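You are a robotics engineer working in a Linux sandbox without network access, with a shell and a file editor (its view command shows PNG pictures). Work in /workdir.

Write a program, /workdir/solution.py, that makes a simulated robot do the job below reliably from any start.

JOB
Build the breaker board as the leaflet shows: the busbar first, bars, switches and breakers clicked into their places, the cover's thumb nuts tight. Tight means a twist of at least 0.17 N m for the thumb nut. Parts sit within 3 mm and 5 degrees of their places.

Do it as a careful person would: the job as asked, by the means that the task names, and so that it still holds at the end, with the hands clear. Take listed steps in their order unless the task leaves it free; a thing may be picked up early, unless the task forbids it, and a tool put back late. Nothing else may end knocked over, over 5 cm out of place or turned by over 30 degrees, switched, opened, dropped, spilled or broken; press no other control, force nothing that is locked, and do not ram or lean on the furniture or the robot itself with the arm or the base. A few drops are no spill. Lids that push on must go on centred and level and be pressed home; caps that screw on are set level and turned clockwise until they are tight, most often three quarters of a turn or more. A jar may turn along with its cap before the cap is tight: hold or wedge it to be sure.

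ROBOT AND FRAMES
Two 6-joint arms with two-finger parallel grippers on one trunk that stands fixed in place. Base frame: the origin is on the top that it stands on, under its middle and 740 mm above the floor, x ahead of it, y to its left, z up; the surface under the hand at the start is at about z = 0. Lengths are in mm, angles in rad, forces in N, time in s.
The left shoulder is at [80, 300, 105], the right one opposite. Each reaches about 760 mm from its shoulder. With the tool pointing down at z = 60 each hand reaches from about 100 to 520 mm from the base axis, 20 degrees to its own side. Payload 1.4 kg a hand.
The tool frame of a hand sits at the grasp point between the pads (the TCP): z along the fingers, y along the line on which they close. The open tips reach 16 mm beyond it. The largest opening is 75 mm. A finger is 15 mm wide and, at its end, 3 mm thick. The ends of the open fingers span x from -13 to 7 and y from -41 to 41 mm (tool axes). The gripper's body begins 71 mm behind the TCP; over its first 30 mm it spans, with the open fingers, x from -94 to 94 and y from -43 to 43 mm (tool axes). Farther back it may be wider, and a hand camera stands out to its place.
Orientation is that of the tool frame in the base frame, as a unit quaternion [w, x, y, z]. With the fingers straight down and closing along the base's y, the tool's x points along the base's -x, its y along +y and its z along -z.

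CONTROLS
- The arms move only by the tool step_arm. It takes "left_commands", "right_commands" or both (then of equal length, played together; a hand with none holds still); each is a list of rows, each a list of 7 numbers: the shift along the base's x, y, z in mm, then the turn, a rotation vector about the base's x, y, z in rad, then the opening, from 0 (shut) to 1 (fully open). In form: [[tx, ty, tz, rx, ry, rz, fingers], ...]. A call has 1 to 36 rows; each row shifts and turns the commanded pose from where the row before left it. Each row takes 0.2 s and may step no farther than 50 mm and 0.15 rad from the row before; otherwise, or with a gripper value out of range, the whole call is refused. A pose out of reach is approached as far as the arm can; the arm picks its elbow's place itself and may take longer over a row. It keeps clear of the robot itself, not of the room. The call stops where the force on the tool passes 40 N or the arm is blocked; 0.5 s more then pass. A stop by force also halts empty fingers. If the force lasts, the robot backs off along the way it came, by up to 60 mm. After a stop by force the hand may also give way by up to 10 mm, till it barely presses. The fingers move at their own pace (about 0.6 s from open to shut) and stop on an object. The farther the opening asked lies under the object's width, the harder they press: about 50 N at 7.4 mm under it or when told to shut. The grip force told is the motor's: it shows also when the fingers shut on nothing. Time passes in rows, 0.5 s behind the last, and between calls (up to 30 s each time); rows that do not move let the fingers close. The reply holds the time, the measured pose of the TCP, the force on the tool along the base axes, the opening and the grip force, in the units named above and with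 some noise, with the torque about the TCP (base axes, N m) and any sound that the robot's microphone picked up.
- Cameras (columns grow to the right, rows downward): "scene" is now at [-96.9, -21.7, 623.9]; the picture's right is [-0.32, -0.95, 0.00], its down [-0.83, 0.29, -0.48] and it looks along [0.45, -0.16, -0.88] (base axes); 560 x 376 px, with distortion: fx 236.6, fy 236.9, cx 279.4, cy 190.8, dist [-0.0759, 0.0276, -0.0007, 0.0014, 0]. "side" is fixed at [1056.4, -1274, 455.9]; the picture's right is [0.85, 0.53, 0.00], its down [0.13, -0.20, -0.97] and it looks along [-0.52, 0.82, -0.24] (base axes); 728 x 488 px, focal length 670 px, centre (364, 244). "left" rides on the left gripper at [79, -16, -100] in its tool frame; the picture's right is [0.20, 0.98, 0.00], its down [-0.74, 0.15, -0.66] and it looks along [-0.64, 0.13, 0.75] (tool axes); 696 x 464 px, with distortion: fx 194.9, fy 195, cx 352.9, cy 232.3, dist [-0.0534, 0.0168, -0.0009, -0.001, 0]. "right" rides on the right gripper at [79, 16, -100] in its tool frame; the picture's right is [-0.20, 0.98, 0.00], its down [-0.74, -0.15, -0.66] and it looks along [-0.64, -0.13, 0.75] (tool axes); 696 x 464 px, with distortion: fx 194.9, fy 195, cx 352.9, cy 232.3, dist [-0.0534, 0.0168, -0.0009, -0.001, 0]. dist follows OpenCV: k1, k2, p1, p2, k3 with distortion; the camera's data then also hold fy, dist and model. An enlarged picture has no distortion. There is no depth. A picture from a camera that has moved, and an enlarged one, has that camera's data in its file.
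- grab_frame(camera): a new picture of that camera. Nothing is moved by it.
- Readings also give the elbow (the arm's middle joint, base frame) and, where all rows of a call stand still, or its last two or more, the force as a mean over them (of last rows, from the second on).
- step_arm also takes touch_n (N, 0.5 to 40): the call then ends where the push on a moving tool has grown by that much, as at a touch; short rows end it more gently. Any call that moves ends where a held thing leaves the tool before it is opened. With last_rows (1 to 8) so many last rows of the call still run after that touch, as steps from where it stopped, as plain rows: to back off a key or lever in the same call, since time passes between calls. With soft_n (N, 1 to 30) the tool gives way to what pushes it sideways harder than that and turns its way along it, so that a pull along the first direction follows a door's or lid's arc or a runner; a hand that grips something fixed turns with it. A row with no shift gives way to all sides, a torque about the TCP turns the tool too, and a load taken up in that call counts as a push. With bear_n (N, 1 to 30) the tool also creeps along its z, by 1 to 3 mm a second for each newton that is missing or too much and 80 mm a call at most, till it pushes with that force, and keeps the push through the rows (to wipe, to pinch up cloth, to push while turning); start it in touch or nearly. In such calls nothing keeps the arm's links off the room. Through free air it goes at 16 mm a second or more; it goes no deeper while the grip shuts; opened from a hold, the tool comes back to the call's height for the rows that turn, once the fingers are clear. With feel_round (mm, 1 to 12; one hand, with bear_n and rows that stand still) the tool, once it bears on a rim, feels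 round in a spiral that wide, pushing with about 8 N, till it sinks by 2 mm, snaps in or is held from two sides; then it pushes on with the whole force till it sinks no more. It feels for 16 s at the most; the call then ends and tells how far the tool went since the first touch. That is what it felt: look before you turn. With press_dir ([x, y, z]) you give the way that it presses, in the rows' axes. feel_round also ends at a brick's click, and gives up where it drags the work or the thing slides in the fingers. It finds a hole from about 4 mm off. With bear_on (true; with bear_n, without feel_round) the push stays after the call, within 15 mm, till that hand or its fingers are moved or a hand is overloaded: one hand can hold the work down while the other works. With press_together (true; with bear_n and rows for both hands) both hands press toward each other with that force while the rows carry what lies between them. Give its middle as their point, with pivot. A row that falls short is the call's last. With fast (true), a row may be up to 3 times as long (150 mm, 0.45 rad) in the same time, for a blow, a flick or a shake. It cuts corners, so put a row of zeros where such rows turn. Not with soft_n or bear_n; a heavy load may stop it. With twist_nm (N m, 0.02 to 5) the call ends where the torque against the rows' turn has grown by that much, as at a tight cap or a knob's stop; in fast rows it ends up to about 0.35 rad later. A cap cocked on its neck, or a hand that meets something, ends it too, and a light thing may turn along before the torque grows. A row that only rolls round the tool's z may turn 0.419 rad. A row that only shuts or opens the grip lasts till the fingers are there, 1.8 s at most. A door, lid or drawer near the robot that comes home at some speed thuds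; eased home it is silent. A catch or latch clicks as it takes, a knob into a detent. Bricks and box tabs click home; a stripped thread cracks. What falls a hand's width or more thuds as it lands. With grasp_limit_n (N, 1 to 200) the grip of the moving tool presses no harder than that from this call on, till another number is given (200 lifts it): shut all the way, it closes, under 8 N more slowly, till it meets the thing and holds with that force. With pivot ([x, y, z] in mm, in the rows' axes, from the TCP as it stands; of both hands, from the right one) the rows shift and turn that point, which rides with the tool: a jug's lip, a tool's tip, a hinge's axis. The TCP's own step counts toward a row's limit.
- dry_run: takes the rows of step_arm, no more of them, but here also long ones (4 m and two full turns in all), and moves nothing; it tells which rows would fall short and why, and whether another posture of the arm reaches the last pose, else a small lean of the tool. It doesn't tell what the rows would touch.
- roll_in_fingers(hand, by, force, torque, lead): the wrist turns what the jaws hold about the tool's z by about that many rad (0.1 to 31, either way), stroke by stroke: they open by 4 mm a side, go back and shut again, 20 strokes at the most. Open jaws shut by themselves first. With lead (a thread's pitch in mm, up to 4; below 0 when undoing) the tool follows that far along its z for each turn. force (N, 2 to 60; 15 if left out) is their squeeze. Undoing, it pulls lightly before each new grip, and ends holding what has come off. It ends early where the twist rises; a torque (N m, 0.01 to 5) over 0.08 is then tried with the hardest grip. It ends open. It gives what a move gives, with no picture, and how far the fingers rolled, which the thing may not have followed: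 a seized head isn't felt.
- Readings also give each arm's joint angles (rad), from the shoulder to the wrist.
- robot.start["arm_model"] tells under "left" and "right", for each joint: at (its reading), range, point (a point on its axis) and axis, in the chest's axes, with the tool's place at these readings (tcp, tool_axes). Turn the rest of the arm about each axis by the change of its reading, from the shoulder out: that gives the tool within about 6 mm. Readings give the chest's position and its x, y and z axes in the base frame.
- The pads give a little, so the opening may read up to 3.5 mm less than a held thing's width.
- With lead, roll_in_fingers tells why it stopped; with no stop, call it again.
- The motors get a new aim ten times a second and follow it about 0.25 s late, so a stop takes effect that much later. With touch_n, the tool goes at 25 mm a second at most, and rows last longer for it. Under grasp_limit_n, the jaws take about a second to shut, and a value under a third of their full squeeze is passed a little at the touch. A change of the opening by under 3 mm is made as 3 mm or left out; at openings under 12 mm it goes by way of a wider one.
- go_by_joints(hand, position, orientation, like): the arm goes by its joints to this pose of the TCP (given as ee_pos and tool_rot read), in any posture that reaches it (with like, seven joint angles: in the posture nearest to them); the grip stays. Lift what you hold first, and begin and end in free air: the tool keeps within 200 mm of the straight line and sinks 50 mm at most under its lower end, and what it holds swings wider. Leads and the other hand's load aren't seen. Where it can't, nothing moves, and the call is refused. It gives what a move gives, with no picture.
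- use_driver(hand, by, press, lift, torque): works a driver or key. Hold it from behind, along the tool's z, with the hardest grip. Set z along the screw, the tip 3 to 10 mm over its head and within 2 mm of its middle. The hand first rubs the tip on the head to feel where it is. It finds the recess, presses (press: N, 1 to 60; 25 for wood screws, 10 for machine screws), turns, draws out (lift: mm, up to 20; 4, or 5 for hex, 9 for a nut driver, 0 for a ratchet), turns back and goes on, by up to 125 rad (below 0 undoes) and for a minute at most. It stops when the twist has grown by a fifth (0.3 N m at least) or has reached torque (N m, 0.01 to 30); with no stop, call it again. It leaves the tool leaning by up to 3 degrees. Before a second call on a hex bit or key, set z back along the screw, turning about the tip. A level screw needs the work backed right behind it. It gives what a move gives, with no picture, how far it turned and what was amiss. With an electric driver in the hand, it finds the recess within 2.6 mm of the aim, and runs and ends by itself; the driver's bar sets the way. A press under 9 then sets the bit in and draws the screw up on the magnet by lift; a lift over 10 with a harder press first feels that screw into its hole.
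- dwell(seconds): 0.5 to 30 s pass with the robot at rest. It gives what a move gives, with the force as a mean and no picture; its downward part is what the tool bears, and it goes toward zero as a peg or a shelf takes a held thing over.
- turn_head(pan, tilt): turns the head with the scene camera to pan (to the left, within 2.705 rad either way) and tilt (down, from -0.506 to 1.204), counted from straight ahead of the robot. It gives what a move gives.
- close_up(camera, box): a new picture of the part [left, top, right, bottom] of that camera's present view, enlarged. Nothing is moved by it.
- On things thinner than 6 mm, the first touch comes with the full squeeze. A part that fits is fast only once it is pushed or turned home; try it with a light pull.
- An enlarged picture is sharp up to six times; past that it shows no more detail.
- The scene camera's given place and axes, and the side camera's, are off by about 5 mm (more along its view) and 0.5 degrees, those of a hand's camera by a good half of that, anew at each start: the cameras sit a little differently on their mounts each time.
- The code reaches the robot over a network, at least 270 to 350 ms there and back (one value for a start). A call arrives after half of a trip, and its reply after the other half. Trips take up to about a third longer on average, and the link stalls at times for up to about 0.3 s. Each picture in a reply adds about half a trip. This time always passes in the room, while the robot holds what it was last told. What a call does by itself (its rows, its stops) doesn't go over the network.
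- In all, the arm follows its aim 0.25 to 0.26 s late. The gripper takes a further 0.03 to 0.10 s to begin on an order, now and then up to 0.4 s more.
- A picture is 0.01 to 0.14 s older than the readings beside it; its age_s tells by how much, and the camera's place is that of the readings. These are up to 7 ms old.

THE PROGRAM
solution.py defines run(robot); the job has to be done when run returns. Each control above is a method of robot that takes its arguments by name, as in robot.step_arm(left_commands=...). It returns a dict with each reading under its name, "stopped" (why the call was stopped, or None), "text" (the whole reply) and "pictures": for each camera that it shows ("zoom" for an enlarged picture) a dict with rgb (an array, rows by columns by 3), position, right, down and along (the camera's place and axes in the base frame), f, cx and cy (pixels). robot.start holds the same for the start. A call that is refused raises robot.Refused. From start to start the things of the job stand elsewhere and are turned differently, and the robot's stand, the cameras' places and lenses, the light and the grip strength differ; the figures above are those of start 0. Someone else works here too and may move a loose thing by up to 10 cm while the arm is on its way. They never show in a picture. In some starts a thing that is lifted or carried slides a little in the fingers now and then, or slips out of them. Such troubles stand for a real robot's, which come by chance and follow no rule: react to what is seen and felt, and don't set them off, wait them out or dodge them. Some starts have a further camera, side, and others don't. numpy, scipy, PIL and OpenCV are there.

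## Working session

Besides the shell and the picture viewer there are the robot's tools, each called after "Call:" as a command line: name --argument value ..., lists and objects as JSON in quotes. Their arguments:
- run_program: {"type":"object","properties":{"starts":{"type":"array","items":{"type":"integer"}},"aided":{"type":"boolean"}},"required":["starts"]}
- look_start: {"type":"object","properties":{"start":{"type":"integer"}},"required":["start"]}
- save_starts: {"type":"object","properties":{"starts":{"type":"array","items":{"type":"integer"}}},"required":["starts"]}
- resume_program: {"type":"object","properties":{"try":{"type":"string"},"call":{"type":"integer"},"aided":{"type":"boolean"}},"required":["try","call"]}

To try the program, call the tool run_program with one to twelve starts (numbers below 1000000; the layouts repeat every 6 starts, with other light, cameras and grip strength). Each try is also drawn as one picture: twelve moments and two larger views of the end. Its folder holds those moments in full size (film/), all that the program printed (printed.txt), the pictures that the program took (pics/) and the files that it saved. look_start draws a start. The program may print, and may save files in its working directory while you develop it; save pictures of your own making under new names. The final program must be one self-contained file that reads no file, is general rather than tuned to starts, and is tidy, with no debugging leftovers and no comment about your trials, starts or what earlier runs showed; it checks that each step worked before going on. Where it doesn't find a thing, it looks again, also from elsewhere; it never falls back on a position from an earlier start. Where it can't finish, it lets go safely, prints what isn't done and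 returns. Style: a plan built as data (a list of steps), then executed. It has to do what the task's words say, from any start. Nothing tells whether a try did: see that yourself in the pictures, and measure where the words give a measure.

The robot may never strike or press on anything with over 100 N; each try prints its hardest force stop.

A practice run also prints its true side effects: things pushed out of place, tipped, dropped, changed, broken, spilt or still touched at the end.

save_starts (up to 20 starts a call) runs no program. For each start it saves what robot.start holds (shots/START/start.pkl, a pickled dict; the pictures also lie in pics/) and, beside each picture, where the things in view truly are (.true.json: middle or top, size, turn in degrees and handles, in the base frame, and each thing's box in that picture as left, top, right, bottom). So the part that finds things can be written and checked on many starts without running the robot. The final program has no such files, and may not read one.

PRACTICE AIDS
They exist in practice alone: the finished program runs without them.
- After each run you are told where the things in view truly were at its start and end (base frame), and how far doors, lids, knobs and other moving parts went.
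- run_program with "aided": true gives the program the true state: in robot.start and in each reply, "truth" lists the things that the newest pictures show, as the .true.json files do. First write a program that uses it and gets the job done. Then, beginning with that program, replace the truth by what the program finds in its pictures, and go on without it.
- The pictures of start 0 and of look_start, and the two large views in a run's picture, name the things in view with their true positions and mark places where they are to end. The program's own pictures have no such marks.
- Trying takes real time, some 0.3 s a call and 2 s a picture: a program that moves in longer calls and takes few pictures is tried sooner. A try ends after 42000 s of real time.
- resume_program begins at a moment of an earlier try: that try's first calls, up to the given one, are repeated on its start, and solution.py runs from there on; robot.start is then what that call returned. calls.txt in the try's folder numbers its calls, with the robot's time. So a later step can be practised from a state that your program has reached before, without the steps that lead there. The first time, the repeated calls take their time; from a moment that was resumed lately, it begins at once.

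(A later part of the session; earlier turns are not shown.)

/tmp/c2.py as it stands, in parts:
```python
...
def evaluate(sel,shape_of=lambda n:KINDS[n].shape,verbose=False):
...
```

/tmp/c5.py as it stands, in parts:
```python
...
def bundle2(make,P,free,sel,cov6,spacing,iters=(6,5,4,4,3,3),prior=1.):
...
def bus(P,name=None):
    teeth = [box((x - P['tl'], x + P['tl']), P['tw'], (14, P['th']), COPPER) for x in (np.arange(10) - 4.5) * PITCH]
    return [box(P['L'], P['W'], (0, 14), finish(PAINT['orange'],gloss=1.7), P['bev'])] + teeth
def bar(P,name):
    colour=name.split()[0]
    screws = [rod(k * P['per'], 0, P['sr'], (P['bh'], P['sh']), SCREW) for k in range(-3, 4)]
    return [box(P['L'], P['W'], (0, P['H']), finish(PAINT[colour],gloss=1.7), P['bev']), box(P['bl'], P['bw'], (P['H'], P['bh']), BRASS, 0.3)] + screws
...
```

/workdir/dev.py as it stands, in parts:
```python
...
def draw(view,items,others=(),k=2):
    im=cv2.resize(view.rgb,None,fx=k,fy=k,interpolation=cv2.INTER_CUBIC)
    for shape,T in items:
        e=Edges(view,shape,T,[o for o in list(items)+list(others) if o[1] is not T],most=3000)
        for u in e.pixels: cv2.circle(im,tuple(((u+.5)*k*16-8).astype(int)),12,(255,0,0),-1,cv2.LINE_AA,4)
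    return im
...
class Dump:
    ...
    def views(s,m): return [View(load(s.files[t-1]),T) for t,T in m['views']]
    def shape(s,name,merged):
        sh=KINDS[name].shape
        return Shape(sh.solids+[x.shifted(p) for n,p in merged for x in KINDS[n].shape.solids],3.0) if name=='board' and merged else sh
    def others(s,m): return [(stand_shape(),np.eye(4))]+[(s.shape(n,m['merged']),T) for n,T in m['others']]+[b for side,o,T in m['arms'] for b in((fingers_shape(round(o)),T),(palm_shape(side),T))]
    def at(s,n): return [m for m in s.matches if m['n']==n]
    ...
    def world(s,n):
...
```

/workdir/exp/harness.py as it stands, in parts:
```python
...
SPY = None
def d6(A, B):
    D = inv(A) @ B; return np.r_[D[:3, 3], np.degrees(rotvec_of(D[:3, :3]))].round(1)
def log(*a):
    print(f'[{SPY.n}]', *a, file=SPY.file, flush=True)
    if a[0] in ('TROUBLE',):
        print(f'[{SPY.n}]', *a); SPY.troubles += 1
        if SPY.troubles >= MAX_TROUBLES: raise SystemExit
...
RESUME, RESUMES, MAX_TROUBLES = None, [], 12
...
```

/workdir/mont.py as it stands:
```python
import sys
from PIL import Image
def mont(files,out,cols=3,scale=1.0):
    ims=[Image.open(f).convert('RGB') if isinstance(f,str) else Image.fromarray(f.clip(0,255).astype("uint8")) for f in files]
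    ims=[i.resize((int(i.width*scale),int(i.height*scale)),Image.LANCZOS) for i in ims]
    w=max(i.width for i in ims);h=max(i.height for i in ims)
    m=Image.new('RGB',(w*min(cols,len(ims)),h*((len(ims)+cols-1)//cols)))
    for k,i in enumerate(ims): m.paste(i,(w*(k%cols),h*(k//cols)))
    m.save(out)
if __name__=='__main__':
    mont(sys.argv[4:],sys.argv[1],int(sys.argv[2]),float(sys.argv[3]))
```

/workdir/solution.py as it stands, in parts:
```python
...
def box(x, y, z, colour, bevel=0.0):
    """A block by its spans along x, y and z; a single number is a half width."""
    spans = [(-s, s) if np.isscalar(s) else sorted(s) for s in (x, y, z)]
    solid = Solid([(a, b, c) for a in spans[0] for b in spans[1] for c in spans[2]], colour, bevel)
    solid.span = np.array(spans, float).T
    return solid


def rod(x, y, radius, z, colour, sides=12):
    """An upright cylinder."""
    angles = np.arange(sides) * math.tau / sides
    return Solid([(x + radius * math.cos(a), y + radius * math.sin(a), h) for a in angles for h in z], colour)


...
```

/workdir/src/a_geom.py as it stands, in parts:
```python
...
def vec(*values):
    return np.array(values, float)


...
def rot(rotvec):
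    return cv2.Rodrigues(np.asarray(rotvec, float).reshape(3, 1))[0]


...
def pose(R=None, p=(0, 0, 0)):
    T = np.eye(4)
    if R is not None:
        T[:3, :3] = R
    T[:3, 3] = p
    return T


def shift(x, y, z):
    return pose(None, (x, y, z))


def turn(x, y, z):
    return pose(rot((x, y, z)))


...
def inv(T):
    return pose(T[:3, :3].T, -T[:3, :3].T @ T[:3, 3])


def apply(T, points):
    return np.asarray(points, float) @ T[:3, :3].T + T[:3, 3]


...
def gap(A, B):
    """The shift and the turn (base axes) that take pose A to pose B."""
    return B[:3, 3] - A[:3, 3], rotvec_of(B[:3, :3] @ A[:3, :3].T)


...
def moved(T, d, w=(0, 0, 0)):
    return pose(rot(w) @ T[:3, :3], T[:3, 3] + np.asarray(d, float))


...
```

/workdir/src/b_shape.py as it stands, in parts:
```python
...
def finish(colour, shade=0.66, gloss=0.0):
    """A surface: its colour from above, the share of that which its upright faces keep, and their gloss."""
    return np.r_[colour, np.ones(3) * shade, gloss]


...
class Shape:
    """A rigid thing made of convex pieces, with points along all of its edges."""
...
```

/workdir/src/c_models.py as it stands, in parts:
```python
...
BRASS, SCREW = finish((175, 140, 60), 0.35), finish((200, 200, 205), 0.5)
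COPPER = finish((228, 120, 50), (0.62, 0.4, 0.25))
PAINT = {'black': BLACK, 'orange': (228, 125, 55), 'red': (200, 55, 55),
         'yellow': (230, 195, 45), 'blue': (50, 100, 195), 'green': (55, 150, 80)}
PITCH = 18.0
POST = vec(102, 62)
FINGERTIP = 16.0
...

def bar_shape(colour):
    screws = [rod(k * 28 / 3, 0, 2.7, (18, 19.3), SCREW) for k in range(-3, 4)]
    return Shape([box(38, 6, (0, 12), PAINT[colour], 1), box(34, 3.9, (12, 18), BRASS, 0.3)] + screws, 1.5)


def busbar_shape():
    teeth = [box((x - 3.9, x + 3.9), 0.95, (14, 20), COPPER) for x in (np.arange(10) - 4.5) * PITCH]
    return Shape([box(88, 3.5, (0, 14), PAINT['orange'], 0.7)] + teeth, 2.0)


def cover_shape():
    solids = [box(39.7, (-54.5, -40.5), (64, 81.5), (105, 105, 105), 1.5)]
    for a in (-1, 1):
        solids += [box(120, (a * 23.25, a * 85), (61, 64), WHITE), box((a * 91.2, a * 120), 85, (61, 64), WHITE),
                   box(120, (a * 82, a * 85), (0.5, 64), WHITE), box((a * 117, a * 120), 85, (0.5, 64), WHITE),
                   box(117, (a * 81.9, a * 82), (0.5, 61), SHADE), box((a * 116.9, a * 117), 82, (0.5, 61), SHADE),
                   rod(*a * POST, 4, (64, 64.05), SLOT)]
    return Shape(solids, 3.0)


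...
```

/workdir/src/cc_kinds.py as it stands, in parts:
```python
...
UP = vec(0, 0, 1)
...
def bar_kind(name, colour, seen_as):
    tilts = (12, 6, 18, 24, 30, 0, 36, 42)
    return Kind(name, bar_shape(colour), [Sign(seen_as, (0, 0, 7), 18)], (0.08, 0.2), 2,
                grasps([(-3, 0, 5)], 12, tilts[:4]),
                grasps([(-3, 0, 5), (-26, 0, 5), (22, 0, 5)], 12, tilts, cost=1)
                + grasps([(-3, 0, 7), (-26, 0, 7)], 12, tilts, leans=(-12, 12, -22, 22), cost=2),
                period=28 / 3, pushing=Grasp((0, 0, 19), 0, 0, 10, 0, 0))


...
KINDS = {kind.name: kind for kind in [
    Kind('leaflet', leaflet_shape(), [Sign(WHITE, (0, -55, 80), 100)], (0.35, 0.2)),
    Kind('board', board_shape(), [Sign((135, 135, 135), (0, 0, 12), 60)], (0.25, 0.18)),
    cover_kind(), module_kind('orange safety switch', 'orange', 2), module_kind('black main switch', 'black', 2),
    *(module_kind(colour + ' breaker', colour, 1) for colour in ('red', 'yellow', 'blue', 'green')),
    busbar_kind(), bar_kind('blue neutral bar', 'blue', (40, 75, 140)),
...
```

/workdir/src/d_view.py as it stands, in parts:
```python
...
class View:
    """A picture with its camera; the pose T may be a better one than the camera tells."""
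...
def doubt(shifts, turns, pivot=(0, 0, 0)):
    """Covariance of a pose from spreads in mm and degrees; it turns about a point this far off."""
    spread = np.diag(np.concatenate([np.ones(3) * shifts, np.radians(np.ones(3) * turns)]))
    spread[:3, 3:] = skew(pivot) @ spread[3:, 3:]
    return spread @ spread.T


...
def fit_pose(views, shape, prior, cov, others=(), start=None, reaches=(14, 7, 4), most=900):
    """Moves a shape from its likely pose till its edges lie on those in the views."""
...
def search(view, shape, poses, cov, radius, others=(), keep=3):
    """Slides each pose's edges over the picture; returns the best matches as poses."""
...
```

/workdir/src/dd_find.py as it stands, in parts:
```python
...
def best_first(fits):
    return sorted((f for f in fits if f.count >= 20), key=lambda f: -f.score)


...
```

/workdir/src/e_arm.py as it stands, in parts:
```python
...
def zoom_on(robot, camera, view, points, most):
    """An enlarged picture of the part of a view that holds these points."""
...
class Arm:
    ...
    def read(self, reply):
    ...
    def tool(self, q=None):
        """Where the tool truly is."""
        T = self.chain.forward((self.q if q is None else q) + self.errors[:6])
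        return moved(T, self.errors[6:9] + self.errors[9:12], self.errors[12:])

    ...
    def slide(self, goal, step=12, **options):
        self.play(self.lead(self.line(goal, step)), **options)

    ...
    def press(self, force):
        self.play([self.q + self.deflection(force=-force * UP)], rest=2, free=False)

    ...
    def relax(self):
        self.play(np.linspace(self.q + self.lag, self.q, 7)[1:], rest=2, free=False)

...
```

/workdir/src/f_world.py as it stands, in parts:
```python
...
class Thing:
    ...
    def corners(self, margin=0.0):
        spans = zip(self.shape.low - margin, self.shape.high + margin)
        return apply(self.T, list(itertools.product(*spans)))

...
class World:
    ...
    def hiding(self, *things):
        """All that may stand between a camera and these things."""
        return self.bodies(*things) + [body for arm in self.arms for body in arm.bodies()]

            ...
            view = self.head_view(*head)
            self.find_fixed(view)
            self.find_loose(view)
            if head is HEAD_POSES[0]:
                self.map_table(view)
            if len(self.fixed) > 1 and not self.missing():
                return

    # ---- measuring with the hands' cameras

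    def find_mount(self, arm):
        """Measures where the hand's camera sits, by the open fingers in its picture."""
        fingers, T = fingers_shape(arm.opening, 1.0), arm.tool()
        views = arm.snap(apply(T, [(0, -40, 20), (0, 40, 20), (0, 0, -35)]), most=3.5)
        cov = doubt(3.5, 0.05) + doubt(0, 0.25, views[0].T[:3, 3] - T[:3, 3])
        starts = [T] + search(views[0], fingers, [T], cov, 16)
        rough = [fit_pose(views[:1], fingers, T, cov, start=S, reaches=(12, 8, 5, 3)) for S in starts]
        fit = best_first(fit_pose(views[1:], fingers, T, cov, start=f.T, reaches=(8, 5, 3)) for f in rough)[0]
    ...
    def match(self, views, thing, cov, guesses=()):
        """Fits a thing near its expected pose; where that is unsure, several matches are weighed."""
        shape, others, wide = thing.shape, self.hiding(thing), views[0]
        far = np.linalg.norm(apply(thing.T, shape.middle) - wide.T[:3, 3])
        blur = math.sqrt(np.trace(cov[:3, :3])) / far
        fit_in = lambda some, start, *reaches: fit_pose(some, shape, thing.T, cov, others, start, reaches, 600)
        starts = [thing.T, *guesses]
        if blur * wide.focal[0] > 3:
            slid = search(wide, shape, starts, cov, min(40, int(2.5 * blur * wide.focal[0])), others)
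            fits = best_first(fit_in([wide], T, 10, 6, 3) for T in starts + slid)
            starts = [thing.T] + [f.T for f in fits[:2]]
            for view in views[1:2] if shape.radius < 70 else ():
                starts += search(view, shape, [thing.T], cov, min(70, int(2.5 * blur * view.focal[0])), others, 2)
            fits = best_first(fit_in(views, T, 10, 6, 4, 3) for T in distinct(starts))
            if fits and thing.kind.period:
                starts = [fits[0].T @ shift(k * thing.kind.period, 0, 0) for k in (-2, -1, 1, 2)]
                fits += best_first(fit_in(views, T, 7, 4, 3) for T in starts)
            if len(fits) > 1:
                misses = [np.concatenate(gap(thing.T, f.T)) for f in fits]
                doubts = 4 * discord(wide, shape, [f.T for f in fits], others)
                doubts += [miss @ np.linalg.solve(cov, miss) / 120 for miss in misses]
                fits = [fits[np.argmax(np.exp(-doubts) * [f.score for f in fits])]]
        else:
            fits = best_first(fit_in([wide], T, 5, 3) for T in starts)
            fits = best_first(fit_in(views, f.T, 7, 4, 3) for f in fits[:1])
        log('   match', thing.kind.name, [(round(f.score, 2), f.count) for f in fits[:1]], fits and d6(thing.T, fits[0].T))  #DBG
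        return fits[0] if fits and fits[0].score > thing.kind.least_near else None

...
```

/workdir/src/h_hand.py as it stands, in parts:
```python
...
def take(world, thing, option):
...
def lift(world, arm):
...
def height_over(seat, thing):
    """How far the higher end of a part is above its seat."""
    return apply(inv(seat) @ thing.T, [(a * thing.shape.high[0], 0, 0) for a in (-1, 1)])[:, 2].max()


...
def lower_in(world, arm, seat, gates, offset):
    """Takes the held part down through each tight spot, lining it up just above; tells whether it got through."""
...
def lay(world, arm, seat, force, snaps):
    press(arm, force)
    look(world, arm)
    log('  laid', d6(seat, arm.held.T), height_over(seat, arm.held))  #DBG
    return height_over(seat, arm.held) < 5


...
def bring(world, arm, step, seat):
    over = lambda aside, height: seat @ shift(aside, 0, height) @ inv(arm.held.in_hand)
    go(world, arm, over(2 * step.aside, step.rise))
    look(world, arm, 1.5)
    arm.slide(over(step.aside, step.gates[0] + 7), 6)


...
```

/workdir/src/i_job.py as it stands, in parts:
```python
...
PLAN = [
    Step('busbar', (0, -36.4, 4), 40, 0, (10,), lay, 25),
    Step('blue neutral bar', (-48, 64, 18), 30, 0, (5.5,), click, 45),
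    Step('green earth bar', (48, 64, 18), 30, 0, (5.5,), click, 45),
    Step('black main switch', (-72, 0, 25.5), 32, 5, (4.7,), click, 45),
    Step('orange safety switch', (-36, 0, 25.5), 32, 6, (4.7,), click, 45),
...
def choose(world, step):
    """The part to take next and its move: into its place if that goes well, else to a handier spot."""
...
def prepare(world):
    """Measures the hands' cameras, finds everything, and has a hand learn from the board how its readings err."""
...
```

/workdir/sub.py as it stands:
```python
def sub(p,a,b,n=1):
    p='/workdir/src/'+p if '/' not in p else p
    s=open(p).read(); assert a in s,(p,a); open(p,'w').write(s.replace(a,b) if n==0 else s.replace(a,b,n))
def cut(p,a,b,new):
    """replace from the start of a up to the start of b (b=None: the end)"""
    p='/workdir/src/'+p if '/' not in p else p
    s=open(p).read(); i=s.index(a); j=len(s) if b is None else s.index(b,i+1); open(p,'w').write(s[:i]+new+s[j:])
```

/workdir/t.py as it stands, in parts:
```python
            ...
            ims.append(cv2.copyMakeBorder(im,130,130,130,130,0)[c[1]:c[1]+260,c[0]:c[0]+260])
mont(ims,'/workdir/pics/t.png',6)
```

```bash
cd /workdir && cat > /tmp/c6.py <<'E'
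import sys; sys.argv=sys.argv[:1]; __name__='x'
exec(open('/tmp/c5.py').read())
P0=dict(L=38.,W=6.,H=12.,bev=1.,bl=34.,bw=3.9,bh=18.,sh=19.3,sr=2.7,per=28/3)
P=bundle2(bar,P0,['L','W','bl','bw','sr','per'],bars,doubt((0.4,0.3,0.2),(0.4,0.2,0.3)),1.537)
SS={n:Shape(bar(P,n),1.5) for n in('blue neutral bar','green earth bar')}; evaluate(bars,SS.get)
for k in [dict(bev=1.0,tl=4,tw=.8,th=20),dict(bev=1.3,tl=4,tw=.8,th=20),dict(bev=1.0,tl=4,tw=.95,th=20),dict(bev=1.0,tl=4,tw=.8,th=19.7)]:
    S=Shape(bus(dict(L=88,W=3.5,**k)),2.0); print(k); evaluate(good,lambda n:S)
E
python3 /tmp/c6.py &
cat > /tmp/c7.py <<'E'
exec(open('/workdir/dev.py').read())
import copy
rng=np.random.default_rng(1); res=collections.defaultdict(list)
def glossy(S,g):
    S=copy.copy(S); S.colours=S.colours.copy(); S.colours[:,6]=g; return S
for s in (61,62,64,66,69,71):
    D=Dump(f'040_start{s}'); by=collections.defaultdict(list)
    for m in D.matches:
        if m['fit']: by[m['name'] if 'breaker' not in m['name'] else 'breaker'].append(m)
    for k,ms in by.items():
        if 'bar' in k: continue
        for i in rng.choice(len(ms),min(len(ms),5),replace=False):
            m=ms[i]; vs=D.views(m); oth=D.others(m); S=D.shape(m['name'],m['merged']); out=[]
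            for g in (0,0.8,1.7):
                f=fit_pose(vs,glossy(S,g),m['prior'],m['cov'],oth,m['fit'][0],(5,3),600); out.append([f.score,f.score*f.count,np.linalg.norm(gap(f.T,m['fit'][0])[0])])
            res[k].append(out)
for k,v in res.items(): print(k,len(v),np.mean(v,0).T.round(3).tolist())
E
python3 /tmp/c7.py; wait
```

```text
L=38.33(0.04) W=6.24(0.01) bl=34.35(0.04) bw=3.98(0.01) sr=2.69(0.01) per=9.47(0.01) score 0.354 [ 0.81 -0.44  0.29  0.06  0.02  0.02]
mean [ 0.55 -0.48  0.53 -0.22  0.07 -0.    0.36] sd [0.67 0.36 0.56 0.44 0.29 0.21 0.04] 90
{'bev': 1.0, 'tl': 4, 'tw': 0.8, 'th': 20}
mean [ 0.27  0.13 -0.08  0.64  0.39 -0.1   0.34] sd [0.52 0.39 0.32 1.41 0.34 0.11 0.03] 38
{'bev': 1.3, 'tl': 4, 'tw': 0.8, 'th': 20}
mean [-0.03  0.02  0.06  0.22  0.75 -0.21  0.35] sd [0.5  0.4  0.34 1.38 0.32 0.11 0.03] 38
{'bev': 1.0, 'tl': 4, 'tw': 0.95, 'th': 20}
mean [ 0.16  0.34  0.01  1.53  0.59 -0.16  0.34] sd [0.57 0.41 0.35 1.46 0.47 0.14 0.04] 38
{'bev': 1.0, 'tl': 4, 'tw': 0.8, 'th': 19.7}
mean [ 0.18  0.29  0.1   1.14  0.49 -0.13  0.34] sd [0.49 0.32 0.19 1.17 0.3  0.12 0.03] 38
board 30 [[0.547, 0.562, 0.556], [388.513, 395.659, 391.866], [0.01, 0.031, 0.047]]
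black main switch 30 [[0.659, 0.667, 0.663], [450.112, 454.322, 451.361], [0.006, 0.024, 0.049]]
breaker 30 [[0.625, 0.625, 0.62], [317.028, 319.442, 318.51], [0.006, 0.018, 0.047]]
orange safety switch 30 [[0.606, 0.615, 0.598], [349.903, 349.757, 347.358], [0.009, 0.041, 0.068]]
cover 30 [[0.74, 0.741, 0.742], [486.788, 492.872, 496.876], [0.014, 0.02, 0.031]]
thumb nut 30 [[0.768, 0.747, 0.726], [145.11, 159.941, 164.923], [0.404, 0.451, 0.499]]
```

```bash
cd /workdir && grep -h "laid" runs/04[01]_start*/log.txt | awk -F'[][]' '$2>400{print $4,$5}' | awk '{print $3, $7}' | sort -n | awk '{printf "%s/%.1f ",$1,$2}'; echo
cat > /tmp/e2.py <<'E'
from sub import *
cut('src/c_models.py','def bar_shape','def cover_shape','''def bar_shape(colour):
    screws = [rod(k * SCREW_PITCH, 0, 2.7, (18.6, 19.9), SCREW) for k in range(-3, 4)]
    base = box(38.1, 6.1, (0, 12.6), finish(PAINT[colour], gloss=1.7), 1)
    return Shape([base, box(34.2, 3.95, (12.6, 18.6), BRASS, 0.3), *screws], 1.5)


def busbar_shape():
    teeth = [box((x - 4, x + 4), 0.8, (14, 19.8), COPPER) for x in (np.arange(10) - 4.5) * PITCH]
    return Shape([box(88, 3.5, (0, 14), finish(PAINT['orange'], gloss=1.7), 1.1), *teeth], 2.0)


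''')
sub('src/c_models.py','PITCH = 18.0\n','PITCH, SCREW_PITCH = 18.0, 9.42\n')
sub('src/cc_kinds.py','period=28 / 3','period=SCREW_PITCH')
sub('src/f_world.py','''    # ---- measuring with the hands' cameras
''','''    def glance(self, thing):
        """A sharp look from the head at a part on the board, set right by the board in it; none if that fails."""
        frame, board = View(self.robot.grab_frame(camera='scene')['pictures']['scene']), self.board
        view = zoom_on(self.robot, 'scene', frame, thing.corners(20), 6)
        fit = fit_pose([view], board.shape, board.T, doubt(4, 0.4), self.hiding(board), reaches=(14, 8, 5, 3))
        log('   glance', round(fit.score, 2), d6(board.T, fit.T))  #DBG
        view.T = board.T @ inv(fit.T) @ view.T
        return [view] if fit.score > board.kind.least_afar else []

    # ---- measuring with the hands' cameras
''')
E
PYTHONPATH=. python3 /tmp/e2.py
cat > exp/bus.py <<'E'
RESUMES=[('041_start73',33),('041_start80',33),('041_start74',33),('041_start72',33)]
_look=look
def look(world, arm, slip=0.4):
    _look(world, arm, slip)
    v=world.glance(arm.held); SPY.matches.append(dict(n=SPY.n,name='glance',views=[(x.tag,x.T) for x in v],held=arm.held.T))
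def main(world):
    step=PLAN[0]; arm=world.arms[0]
    if not RESUME:
        prepare(world); move,thing,direct=choose(world,step); take(world,thing,move); lift(world,arm)
    seat=min((world.board.T@shift(*step.place)@t for t in arm.held.kind.twins),key=lambda T:np.abs(T-arm.held.T)[:3,:3].sum())
    bring(world,arm,step,seat)
    for off in [(0,0),(-2.5,0),(0,0),(2.5,0),(0,0),(0,2),(0,0),(0,-2),(0,0)]:
        log('TRY',off); look(world,arm,1.5)
        lower_in(world,arm,seat,step.gates,vec(*off)); arm.press(12); arm.relax(); look(world,arm,1.5); log('RESULT',off,d6(seat,arm.held.T))
        arm.slide(moved(arm.tool(),19*UP),6)
E
./mk exp/bus.py
```

```text
0.8/1.3 1.1/1.3 1.1/1.5 1.3/1.7 1.3/1.7 1.5/2.0 1.7/1.8 1.8/2.2 1.9/2.0 1.9/2.3 2./2.1 2./2.2 2./2.6 2.1/2.1 2.2/3.1 2.7/3.0 3.1/3.5 3.1/4.4 
```

Call:
run_program --starts '[72,73,74,80]' --aided true

```text
start 72: the program ran to its end; ended at 385 s after 331 calls; force stops 0; side effects: sb busbar is still touched; picture: runs/042_start72/film.png
truly, at the start (base frame, mm): comb busbar middle [437.0, -408.0, 10.0], turned -21.0 degrees; breaker board cover middle [661.0, -305.0, 41.0], turned -43.0 degrees; blue neutral bar middle [491.0, -336.0, 10.0], turned -57.0 degrees; green earth bar middle [594.0, -419.0, 10.0], turned -34.0 degrees; black main switch middle [326.0, 147.0, 37.0], turned -11.0 degrees; orange safety switch middle [213.0, -238.0, 37.0], turned -66.0 degrees; red breaker middle [219.0, -54.0, 37.0], turned -54.0 degrees; yellow breaker middle [360.0, 1.0, 37.0], turned -58.0 degrees; yellow breaker middle [123.0, 44.0, 37.0], turned -71.0 degrees; blue breaker middle [126.0, -107.0, 37.0], turned -72.0 degrees; blue breaker middle [220.0, 194.0, 37.0], turned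 -43.0 degrees; green breaker middle [335.0, 50.0, 37.0], turned -49.0 degrees; thumb nut middle [300.0, -280.0, 9.0], turned -62.0 degrees; thumb nut middle [367.0, -284.0, 9.0], turned -48.0 degrees; torch middle [297.0, 410.0, 22.0], turned -25.0 degrees; leaflet middle [639.0, 34.0, 133.0], turned -44.0 degrees
truly, at the end (base frame, mm): comb busbar middle [384.0, -182.0, 31.0], turned -45.0 degrees; breaker board cover middle [661.0, -305.0, 41.0], turned -43.0 degrees; blue neutral bar middle [491.0, -336.0, 10.0], turned -57.0 degrees; green earth bar middle [594.0, -419.0, 10.0], turned -34.0 degrees; black main switch middle [326.0, 147.0, 37.0], turned -11.0 degrees; orange safety switch middle [213.0, -238.0, 37.0], turned -66.0 degrees; red breaker middle [219.0, -54.0, 37.0], turned -54.0 degrees; yellow breaker middle [360.0, 1.0, 37.0], turned -58.0 degrees; yellow breaker middle [123.0, 44.0, 37.0], turned -71.0 degrees; blue breaker middle [126.0, -107.0, 37.0], turned -72.0 degrees; blue breaker middle [220.0, 194.0, 37.0], turned -43.0 degrees; green breaker middle [335.0, 50.0, 37.0], turned -49.0 degrees; thumb nut middle [300.0, -280.0, 9.0], turned -62.0 degrees; thumb nut middle [367.0, -284.0, 9.0], turned -48.0 degrees; torch middle [297.0, 410.0, 22.0], turned -25.0 degrees; leaflet middle [639.0, 34.0, 133.0], turned -44.0 degrees
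calls 331 pics 209 sim 385s real 565s cpu 80s built 0

start 73: the program ran to its end; ended at 459 s after 393 calls; force stops 0; side effects: sb busbar is still touched; picture: runs/042_start73/film.png
truly, at the start (base frame, mm): comb busbar middle [339.0, -476.0, 10.0], turned -59.0 degrees; breaker board cover middle [636.0, -340.0, 41.0], turned -42.0 degrees; blue neutral bar middle [468.0, -399.0, 10.0], turned -45.0 degrees; green earth bar middle [534.0, -513.0, 10.0], turned -39.0 degrees; black main switch middle [251.0, 72.0, 37.0], turned -30.0 degrees; orange safety switch middle [128.0, -158.0, 37.0], turned -37.0 degrees; red breaker middle [36.0, -86.0, 37.0], turned -53.0 degrees; yellow breaker middle [200.0, -57.0, 37.0], turned -27.0 degrees; yellow breaker middle [59.0, 113.0, 37.0], turned -73.0 degrees; blue breaker middle [240.0, -100.0, 37.0], turned -28.0 degrees; blue breaker middle [111.0, -2.0, 37.0], turned -29.0 degrees; green breaker middle [184.0, 124.0, 37.0], turned -67.0 degrees; thumb nut middle [266.0, -270.0, 9.0], turned -37.0 degrees; thumb nut middle [320.0, -323.0, 9.0], turned -39.0 degrees; torch middle [262.0, 375.0, 22.0], turned -25.0 degrees; leaflet middle [648.0, -26.0, 133.0], turned -46.0 degrees
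truly, at the end (base frame, mm): comb busbar middle [352.0, -216.0, 33.0], turned -45.0 degrees; breaker board cover middle [636.0, -340.0, 41.0], turned -42.0 degrees; blue neutral bar middle [468.0, -399.0, 10.0], turned -45.0 degrees; green earth bar middle [534.0, -513.0, 10.0], turned -39.0 degrees; black main switch middle [251.0, 72.0, 37.0], turned -30.0 degrees; orange safety switch middle [128.0, -158.0, 37.0], turned -37.0 degrees; red breaker middle [36.0, -86.0, 37.0], turned -53.0 degrees; yellow breaker middle [200.0, -57.0, 37.0], turned -27.0 degrees; yellow breaker middle [59.0, 113.0, 37.0], turned -73.0 degrees; blue breaker middle [240.0, -100.0, 37.0], turned -28.0 degrees; blue breaker middle [111.0, -2.0, 37.0], turned -29.0 degrees; green breaker middle [184.0, 124.0, 37.0], turned -67.0 degrees; thumb nut middle [266.0, -270.0, 9.0], turned -37.0 degrees; thumb nut middle [320.0, -323.0, 9.0], turned -39.0 degrees; torch middle [262.0, 375.0, 22.0], turned -25.0 degrees; leaflet middle [648.0, -26.0, 133.0], turned -46.0 degrees
calls 393 pics 209 sim 459s real 635s cpu 83s built 0

start 74: the program ran to its end; ended at 426 s after 354 calls; force stops 0; side effects: sb busbar is still touched; picture: runs/042_start74/film.png
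truly, at the start (base frame, mm): comb busbar middle [376.0, -443.0, 10.0], turned -40.0 degrees; breaker board cover middle [665.0, -325.0, 41.0], turned -51.0 degrees; blue neutral bar middle [430.0, -337.0, 10.0], turned -37.0 degrees; green earth bar middle [556.0, -447.0, 10.0], turned -52.0 degrees; black main switch middle [261.0, 43.0, 37.0], turned -41.0 degrees; orange safety switch middle [213.0, -216.0, 37.0], turned -62.0 degrees; red breaker middle [110.0, 21.0, 37.0], turned -65.0 degrees; yellow breaker middle [375.0, 37.0, 37.0], turned -46.0 degrees; yellow breaker middle [58.0, 90.0, 37.0], turned -66.0 degrees; blue breaker middle [153.0, -20.0, 37.0], turned -31.0 degrees; blue breaker middle [278.0, 195.0, 37.0], turned -63.0 degrees; green breaker middle [354.0, 105.0, 37.0], turned -45.0 degrees; thumb nut middle [288.0, -248.0, 9.0], turned -64.0 degrees; thumb nut middle [353.0, -311.0, 9.0], turned -60.0 degrees; torch middle [297.0, 410.0, 22.0], turned -25.0 degrees; leaflet middle [638.0, 48.0, 133.0], turned -46.0 degrees
truly, at the end (base frame, mm): comb busbar middle [385.0, -182.0, 32.0], turned -45.0 degrees; breaker board cover middle [665.0, -325.0, 41.0], turned -51.0 degrees; blue neutral bar middle [430.0, -337.0, 10.0], turned -37.0 degrees; green earth bar middle [556.0, -447.0, 10.0], turned -52.0 degrees; black main switch middle [261.0, 43.0, 37.0], turned -41.0 degrees; orange safety switch middle [213.0, -216.0, 37.0], turned -62.0 degrees; red breaker middle [110.0, 21.0, 37.0], turned -65.0 degrees; yellow breaker middle [375.0, 37.0, 37.0], turned -46.0 degrees; yellow breaker middle [58.0, 90.0, 37.0], turned -66.0 degrees; blue breaker middle [153.0, -20.0, 37.0], turned -31.0 degrees; blue breaker middle [278.0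, 195.0, 37.0], turned -63.0 degrees; green breaker middle [354.0, 105.0, 37.0], turned -45.0 degrees; thumb nut middle [288.0, -248.0, 9.0], turned -64.0 degrees; thumb nut middle [353.0, -311.0, 9.0], turned -60.0 degrees; torch middle [297.0, 410.0, 22.0], turned -25.0 degrees; leaflet middle [638.0, 48.0, 133.0], turned -46.0 degrees
calls 354 pics 210 sim 425s real 611s cpu 76s built 0

start 80: the program ran to its end; ended at 436 s after 357 calls; force stops 0; side effects: sb busbar is still touched; picture: runs/042_start80/film.png
truly, at the start (base frame, mm): comb busbar middle [376.0, -443.0, 10.0], turned -40.0 degrees; breaker board cover middle [665.0, -325.0, 41.0], turned -51.0 degrees; blue neutral bar middle [430.0, -337.0, 10.0], turned -37.0 degrees; green earth bar middle [556.0, -447.0, 10.0], turned -52.0 degrees; black main switch middle [261.0, 43.0, 37.0], turned -41.0 degrees; orange safety switch middle [213.0, -216.0, 37.0], turned -62.0 degrees; red breaker middle [110.0, 21.0, 37.0], turned -65.0 degrees; yellow breaker middle [375.0, 37.0, 37.0], turned -46.0 degrees; yellow breaker middle [58.0, 90.0, 37.0], turned -66.0 degrees; blue breaker middle [153.0, -20.0, 37.0], turned -31.0 degrees; blue breaker middle [278.0, 195.0, 37.0], turned -63.0 degrees; green breaker middle [354.0, 105.0, 37.0], turned -45.0 degrees; thumb nut middle [288.0, -248.0, 9.0], turned -64.0 degrees; thumb nut middle [353.0, -311.0, 9.0], turned -60.0 degrees; torch middle [297.0, 410.0, 22.0], turned -25.0 degrees; leaflet middle [638.0, 48.0, 133.0], turned -46.0 degrees
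truly, at the end (base frame, mm): comb busbar middle [383.0, -182.0, 31.0], turned -45.0 degrees; breaker board cover middle [665.0, -325.0, 41.0], turned -51.0 degrees; blue neutral bar middle [430.0, -337.0, 10.0], turned -37.0 degrees; green earth bar middle [556.0, -447.0, 10.0], turned -52.0 degrees; black main switch middle [261.0, 43.0, 37.0], turned -41.0 degrees; orange safety switch middle [213.0, -216.0, 37.0], turned -62.0 degrees; red breaker middle [110.0, 21.0, 37.0], turned -65.0 degrees; yellow breaker middle [375.0, 37.0, 37.0], turned -46.0 degrees; yellow breaker middle [58.0, 90.0, 37.0], turned -66.0 degrees; blue breaker middle [153.0, -20.0, 37.0], turned -31.0 degrees; blue breaker middle [278.0, 195.0, 37.0], turned -63.0 degrees; green breaker middle [354.0, 105.0, 37.0], turned -45.0 degrees; thumb nut middle [288.0, -248.0, 9.0], turned -64.0 degrees; thumb nut middle [353.0, -311.0, 9.0], turned -60.0 degrees; torch middle [297.0, 410.0, 22.0], turned -25.0 degrees; leaflet middle [638.0, 48.0, 133.0], turned -46.0 degrees
calls 357 pics 209 sim 436s real 630s cpu 77s built 0
```

```bash
cd /workdir && cat > /tmp/c8.py <<'E'
exec(open('/workdir/dev.py').read())
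import re,sys
for s in (72,73,74,80):
    run=f'042_start{s}'; D=Dump(run); tr=None; print(s)
    for l in open(D.dir+'/log.txt'):
        if 'truth comb' in l: tr=[float(x) for x in re.findall(r'-?\d+\.?\d*',l)[1:]]
        if 'RESULT' in l:
            n=int(re.match(r'\[(\d+)',l)[1]); g=D.at(n)[-1]; m=[x for x in D.matches if x['name']=='busbar' and x['n']<=n][-1]
            B=[T for nme,T in m['others'] if nme=='board'][0]; seat=B@shift(0,-36.4,4); S=KINDS['busbar'].shape
            if abs(d6(seat,m['prior'])[5])>90: seat=seat@turn(0,0,np.pi)
            vs=D.views(m); hv=D.views(g); oth=D.others(m); tool=m['arms'][0][2]; pivot=apply(tool,(0,0,10))
            res=[]
            for views in (vs,vs+hv):
                fits=[]
                for a in (0,-.058,.058):
                    R=rot(tool[:3,1]*a); P=pose(R,pivot-R@pivot)@m['prior']
                    fits.append(fit_pose(views,S,m['prior'],m['cov'],oth,P,(7,4,3),600))
                f=best_first(fits)[0]; res.append((d6(seat,f.T),[round(x.score,2) for x in fits]))
            print(re.search(r'\(.*\)',l)[0].ljust(9),f'true z{tr[2]:.0f} {tr[-2]:.0f}..{tr[-1]:.0f}','run',re.sub(r'\s+',' ',l.split(')')[1]).strip(),'| hand',res[0][0][[0,2,4]],res[0][1],'| +head',res[1][0][[0,1,2,4]],res[1][1])
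    if s==73:
        im=draw(hv[0],[(S,f.T)],oth,k=2); mont([im],'/workdir/pics/t.png',1)
E
python3 /tmp/c8.py; grep -h glance runs/042_start7[23]/log.txt | sed -n '1p;2p;50p;51p'
```

```text
72
(0, 0)    true z14 4..25 run [-0.7 0.3 0.1 1.7 0.8 -0.2] | hand [-0.7  0.1  0.8] [0.33, 0.33, 0.33] | +head [-0.4  0.2  0.2  0.2] [0.35, 0.35, 0.35]
(-2.5, 0) true z19 4..34 run [-4.6 0.5 5.1 -0.1 3.7 -0.1] | hand [-4.6  5.1  3.7] [0.36, 0.36, 0.36] | +head [-4.6  0.4  5.3  3.5] [0.34, 0.34, 0.34]
(0, 0)    true z18 8..29 run [-0.5 0.6 0.3 1.7 1. -0.1] | hand [-0.5  0.3  1. ] [0.33, 0.33, 0.33] | +head [-0.   0.3  0.4  0.2] [0.34, 0.34, 0.34]
(2.5, 0)  true z19 4..34 run [ 3.9 0.6 4.7 1.6 -2.1 -0.1] | hand [ 3.9  4.7 -2.1] [0.32, 0.32, 0.32] | +head [ 4.4  0.5  4.8 -3.1] [0.32, 0.32, 0.32]
(0, 0)    true z14 4..24 run [ 0.5 0.4 0.2 1.7 0.8 -0.2] | hand [0.5 0.2 0.8] [0.33, 0.33, 0.33] | +head [0.7 0.1 0.1 0.3] [0.35, 0.35, 0.35]
(0, 2)    true z24 14..34 run [-0.2 1.9 10. -0.1 0.4 -0.1] | hand [-0.1 10.   0.3] [0.39, 0.39, 0.39] | +head [-0.1  1.9 10.3  0.1] [0.36, 0.36, 0.37]
(0, 0)    true z14 4..25 run [ 0. 0.3 0.1 1.5 0.7 -0.2] | hand [0.  0.1 0.7] [0.33, 0.33, 0.33] | +head [ 0.3 -0.   0.2  0.1] [0.35, 0.35, 0.35]
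(0, -2)   true z24 14..34 run [-0.5 -1.5 9.9 -0.3 0.2 0.1] | hand [-0.5  9.9  0.2] [0.36, 0.36, 0.36] | +head [-0.6 -1.5 10.1  0.2] [0.35, 0.35, 0.35]
(0, 0)    true z29 18..39 run [ 0.4 0.7 -0. 1.5 1.1 -0.3] | hand [ 0.4 -0.   1.1] [0.33, 0.33, 0.33] | +head [ 0.8  0.5 -0.1  0.3] [0.35, 0.35, 0.34]
73
(0, 0)    true z14 4..25 run [ 0.4 0.3 -0. 2. 0.9 -0.4] | hand [ 0.4 -0.   0.9] [0.33, 0.33, 0.33] | +head [0.4 0.2 0.  0.8] [0.35, 0.34, 0.34]
(-2.5, 0) true z21 8..34 run [-4.1 -0. 7.2 -1.1 2.1 0. ] | hand [-4.1  7.2  2.1] [0.35, 0.35, 0.35] | +head [-4.4 -0.   7.5  2.4] [0.32, 0.32, 0.32]
(0, 0)    true z14 4..24 run [-0.7 0.5 -0.2 0.9 1.2 -0.2] | hand [-0.7 -0.2  1.2] [0.33, 0.33, 0.33] | +head [-0.5  0.4 -0.   0.7] [0.35, 0.35, 0.35]
(2.5, 0)  true z21 7..34 run [ 5.6 -0.4 5.9 -1. -3. 0.3] | hand [ 5.7  6.  -3.1] [0.39, 0.29, 0.3] | +head [ 4.1 -0.3  6.5 -1.5] [0.3, 0.3, 0.3]
(0, 0)    true z14 4..25 run [ 0.6 0.4 0.1 0.2 0.7 -0.2] | hand [0.6 0.1 0.7] [0.32, 0.32, 0.32] | +head [0.7 0.3 0.3 0.4] [0.35, 0.35, 0.35]
(0, 2)    true z24 14..34 run [ 0.3 2. 9.9 -0.6 0.3 -0.4] | hand [0.3 9.9 0.3] [0.4, 0.4, 0.4] | +head [ 0.3  2.  10.2 -0. ] [0.35, 0.35, 0.35]
(0, 0)    true z15 4..26 run [ 0.6 0.4 -0. 0.1 0.7 -0.2] | hand [ 0.6 -0.   0.7] [0.32, 0.33, 0.31] | +head [0.6 0.4 0.1 0.4] [0.34, 0.34, 0.34]
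(0, -2)   true z24 14..34 run [-0.6 -1.6 9.8 -1.1 0.2 -0. ] | hand [-0.6  9.8  0.2] [0.38, 0.38, 0.38] | +head [-0.7 -1.7  9.7  0.4] [0.34, 0.34, 0.34]
(0, 0)    true z29 18..41 run [ 0.4 0.8 0.1 1.3 0.8 -0.2] | hand [0.4 0.  0.8] [0.33, 0.33, 0.33] | +head [ 0.6  0.5 -0.   0.2] [0.35, 0.35, 0.35]
74
(0, 0)    true z14 4..25 run [ 0.4 0.1 0.7 -0.2 0.1 0.3] | hand [0.5 0.6 0.1] [0.29, 0.29, 0.29] | +head [0.5 0.1 0.5 0. ] [0.34, 0.34, 0.34]
(-2.5, 0) true z19 4..34 run [-5.4 0.5 5.1 -0. 4.1 -0.2] | hand [-5.4  5.   4.1] [0.31, 0.31, 0.31] | +head [-5.1  0.6  5.5  3.3] [0.35, 0.35, 0.35]
(0, 0)    true z14 4..25 run [-0.5 -0.2 -0. -0.6 0.2 -0. ] | hand [-0.5 -0.1  0.3] [0.3, 0.3, 0.3] | +head [-0.4 -0.1  0.2 -0.1] [0.34, 0.34, 0.34]
(2.5, 0)  true z19 4..34 run [ 3.2 -0.1 5.3 -0.2 -3.1 0.1] | hand [ 3.2  5.2 -3.1] [0.29, 0.29, 0.29] | +head [ 3.4 -0.   5.2 -3.2] [0.33, 0.33, 0.33]
(0, 0)    true z14 4..24 run [ 0.7 -0.3 0.1 -0.4 0.5 -0. ] | hand [0.7 0.1 0.5] [0.29, 0.29, 0.29] | +head [ 0.9 -0.1  0.2 -0. ] [0.35, 0.35, 0.35]
(0, 2)    true z24 14..34 run [-1.1 2. 10. -1. 0.4 -0.1] | hand [-1.1 10.   0.4] [0.4, 0.4, 0.4] | +head [-1.   2.1 10.6 -0.2] [0.39, 0.39, 0.39]
(0, 0)    true z16 5..27 run [ 0.5 -0. 0.1 -0.1 0.6 -0.3] | hand [0.5 0.3 0.4] [0.29, 0.29, 0.29] | +head [ 0.8  0.1  0.2 -0. ] [0.35, 0.35, 0.35]
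(0, -2)   true z24 14..34 run [-0.2 -2.2 10. -0.3 0. -0. ] | hand [-0.2 10.   0.1] [0.36, 0.36, 0.36] | +head [-0.4 -2.1 10.5 -0. ] [0.38, 0.38, 0.38]
(0, 0)    true z29 18..39 run [ 0.8 -0.2 0.5 0. 0.1 0. ] | hand [0.8 0.5 0.1] [0.3, 0.3, 0.3] | +head [ 1.  -0.2  0.3 -0.1] [0.35, 0.35, 0.35]
80
(0, 0)    true z14 4..25 run [-0.2 0.2 0.3 1. 0.6 0. ] | hand [-0.2  0.3  0.6] [0.39, 0.39, 0.35] | +head [-0.  -0.1  0.4  0.1] [0.4, 0.4, 0.4]
(-2.5, 0) true z22 10..34 run [-4.8 -0.5 7.9 -0.2 1.2 0.1] | hand [-4.7  7.9  1.2] [0.35, 0.35, 0.36] | +head [-5.2 -0.5  8.3  1.4] [0.37, 0.38, 0.37]
(0, 0)    true z14 4..25 run [-0. 0.2 0.2 1.9 0.8 -0.2] | hand [-0.   0.2  0.8] [0.39, 0.39, 0.39] | +head [ 0.3 -0.2  0.2  0.2] [0.41, 0.41, 0.41]
(2.5, 0)  true z19 4..34 run [ 4.2 0.5 5.3 0.5 -2.6 -0. ] | hand [ 4.2  5.2 -2.6] [0.36, 0.36, 0.34] | +head [ 4.4  0.3  5.4 -3.1] [0.38, 0.38, 0.38]
(0, 0)    true z19 8..30 run [-0.8 -0.1 -0.1 0.4 0.8 -0.2] | hand [-0.8 -0.1  0.8] [0.38, 0.38, 0.36] | +head [-0.6 -0.2  0.3  0. ] [0.4, 0.4, 0.4]
(0, 2)    true z24 14..34 run [-0.1 1.8 10.1 -0.6 0.4 0.1] | hand [-0.1 10.1  0.4] [0.44, 0.44, 0.44] | +head [-0.1  1.8 10.3  0.1] [0.43, 0.43, 0.43]
(0, 0)    true z28 17..39 run [-0.2 -0. 0.2 1. 0.6 -0.1] | hand [-0.2  0.1  0.6] [0.38, 0.38, 0.37] | +head [-0.1 -0.1  0.5  0.1] [0.4, 0.4, 0.4]
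(0, -2)   true z24 14..34 run [ 0.2 -2. 9.9 -0.9 0.5 0.1] | hand [0.2 9.9 0.5] [0.4, 0.4, 0.41] | +head [ 0.2 -1.9 10.4  0.2] [0.41, 0.41, 0.41]
(0, 0)    true z29 18..39 run [-0.5 0.2 0.2 1.3 0.9 -0.1] | hand [-0.5  0.2  0.9] [0.38, 0.38, 0.36] | +head [-0.1 -0.1  0.3  0.1] [0.41, 0.41, 0.41]
[38]    glance 0.59 [ 1.2  0.9 -1.1  0.  -0.1 -0. ]
[44]    glance 0.54 [ 1.3  0.8 -1.1  0.1 -0.  -0. ]
[154]    glance 0.53 [ 2.5  1.3 -4.2 -0.3  0.4  0.1]
[160]    glance 0.51 [ 2.2  1.2 -3.9 -0.3  0.4  0.1]
```

View /workdir/pics/t.png

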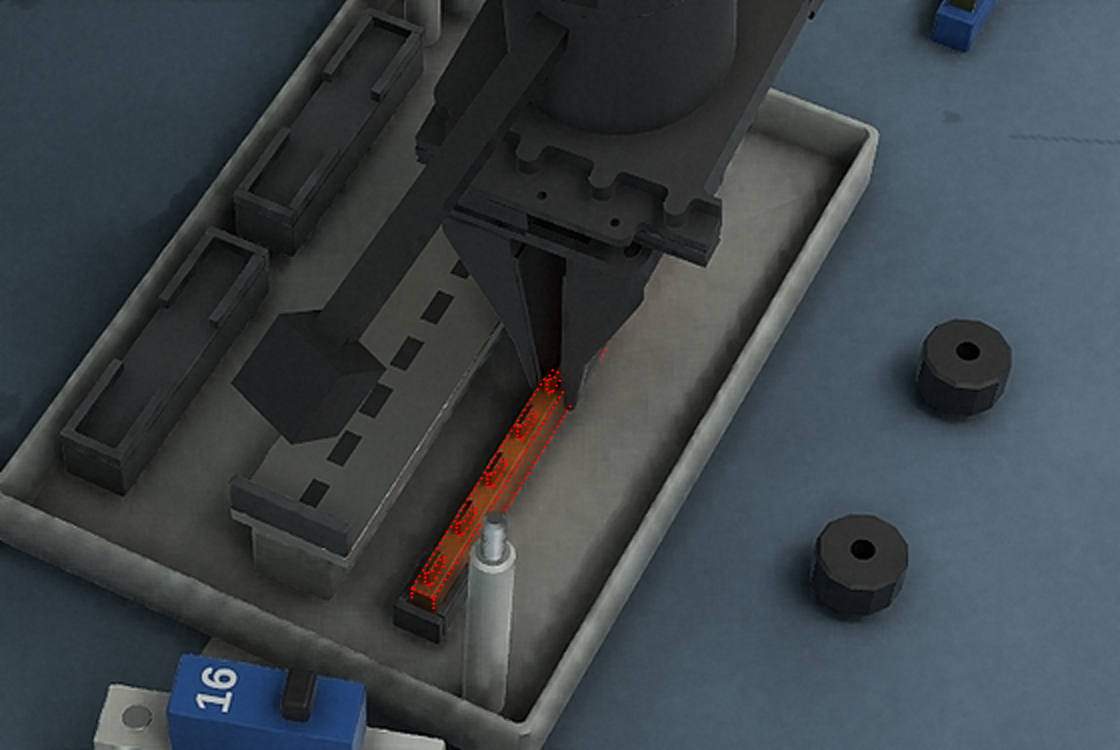

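```bash
cd /workdir && cat > /tmp/e3.py <<'E'
from sub import *
cut('src/f_world.py','    def glance(','    # ---- measuring with the hands','')
sub('src/h_hand.py',"    return height_over(seat, arm.held) < 5\n","    return height_over(seat, arm.held) < min(5, arm.held.shape.high[2] / 6)\n")
sub('src/f_world.py','''            slid = search(wide, shape, starts, cov, min(40, int(2.5 * blur * wide.focal[0])), others)
''','''            radius = int(2.5 * blur * wide.focal[0])
            ring = [moved(thing.T, rot(UP * k * math.pi / 4) @ (1.2 * blur * far, 0, 0)) for k in range(8 * (radius > 40))]
            slid = search(wide, shape, starts + ring, cov, min(40, radius), others, 6 if ring else 3)
''')
E
PYTHONPATH=. python3 /tmp/e3.py; cat > /tmp/d1.py <<'E'
exec(open('/workdir/dev.py').read())
import time,sys
def log(*a): pass
rng=np.random.default_rng(0)
for run in ['041_start82','041_start73','040_start61','041_start79','041_start80','040_start65']:
    D=Dump(run); m=D.at(18)[0]; w=D.world(18); vs=D.views(m); out=[]; t0=time.time()
    ref=w.match(vs,w.board,m['cov'])
    good=ref.T; base=w.board.T; out.append((round(ref.score,2),d6(base,good)[:3],np.sqrt(np.diag(m['cov']))[:3]))
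    for k in range(8):
        a=k*np.pi/4; w.board.T=moved(good,(30*np.cos(a),30*np.sin(a),rng.normal()*2),rng.normal(size=3)*0.03); f=w.match(vs,w.board,m['cov']); out.append(f and round(f.score,2))
    print(run,out,round((time.time()-t0)/9,1))
E
python3 /tmp/d1.py
```

```text
041_start82 [(0.54, array([  5.9, -15.5,  -1. ]), array([17.59, 15.77,  7.13])), 0.53, 0.53, 0.54, 0.55, 0.54, 0.53, 0.54, 0.54] 1.4
041_start73 [(0.61, array([ 3.7, 12.1,  1.7]), array([17.75, 15.45,  6.46])), 0.61, 0.62, 0.63, 0.61, 0.62, 0.6, 0.6, 0.6] 1.3
040_start61 [(0.49, array([-5.5,  7.7,  1.2]), array([17.74, 15.45,  6.54])), 0.48, 0.47, 0.47, 0.49, 0.49, 0.48, 0.49, 0.49] 1.3
041_start79 [(0.63, array([-7.7, 11. ,  1.8]), array([17.75, 15.42,  6.53])), 0.61, 0.63, 0.61, 0.61, 0.63, 0.63, 0.63, 0.61] 1.2
041_start80 [(0.6, array([-9.7,  0.9, -0.2]), array([17.58, 15.71,  7.12])), 0.58, 0.57, 0.59, 0.6, 0.59, 0.58, 0.58, 0.59] 1.3
040_start65 [(0.52, array([ 6.4, -0.6, -2.7]), array([17.6 , 15.61,  6.94])), 0.52, 0.51, 0.51, 0.52, 0.5, 0.52, 0.52, 0.52] 1.3
```

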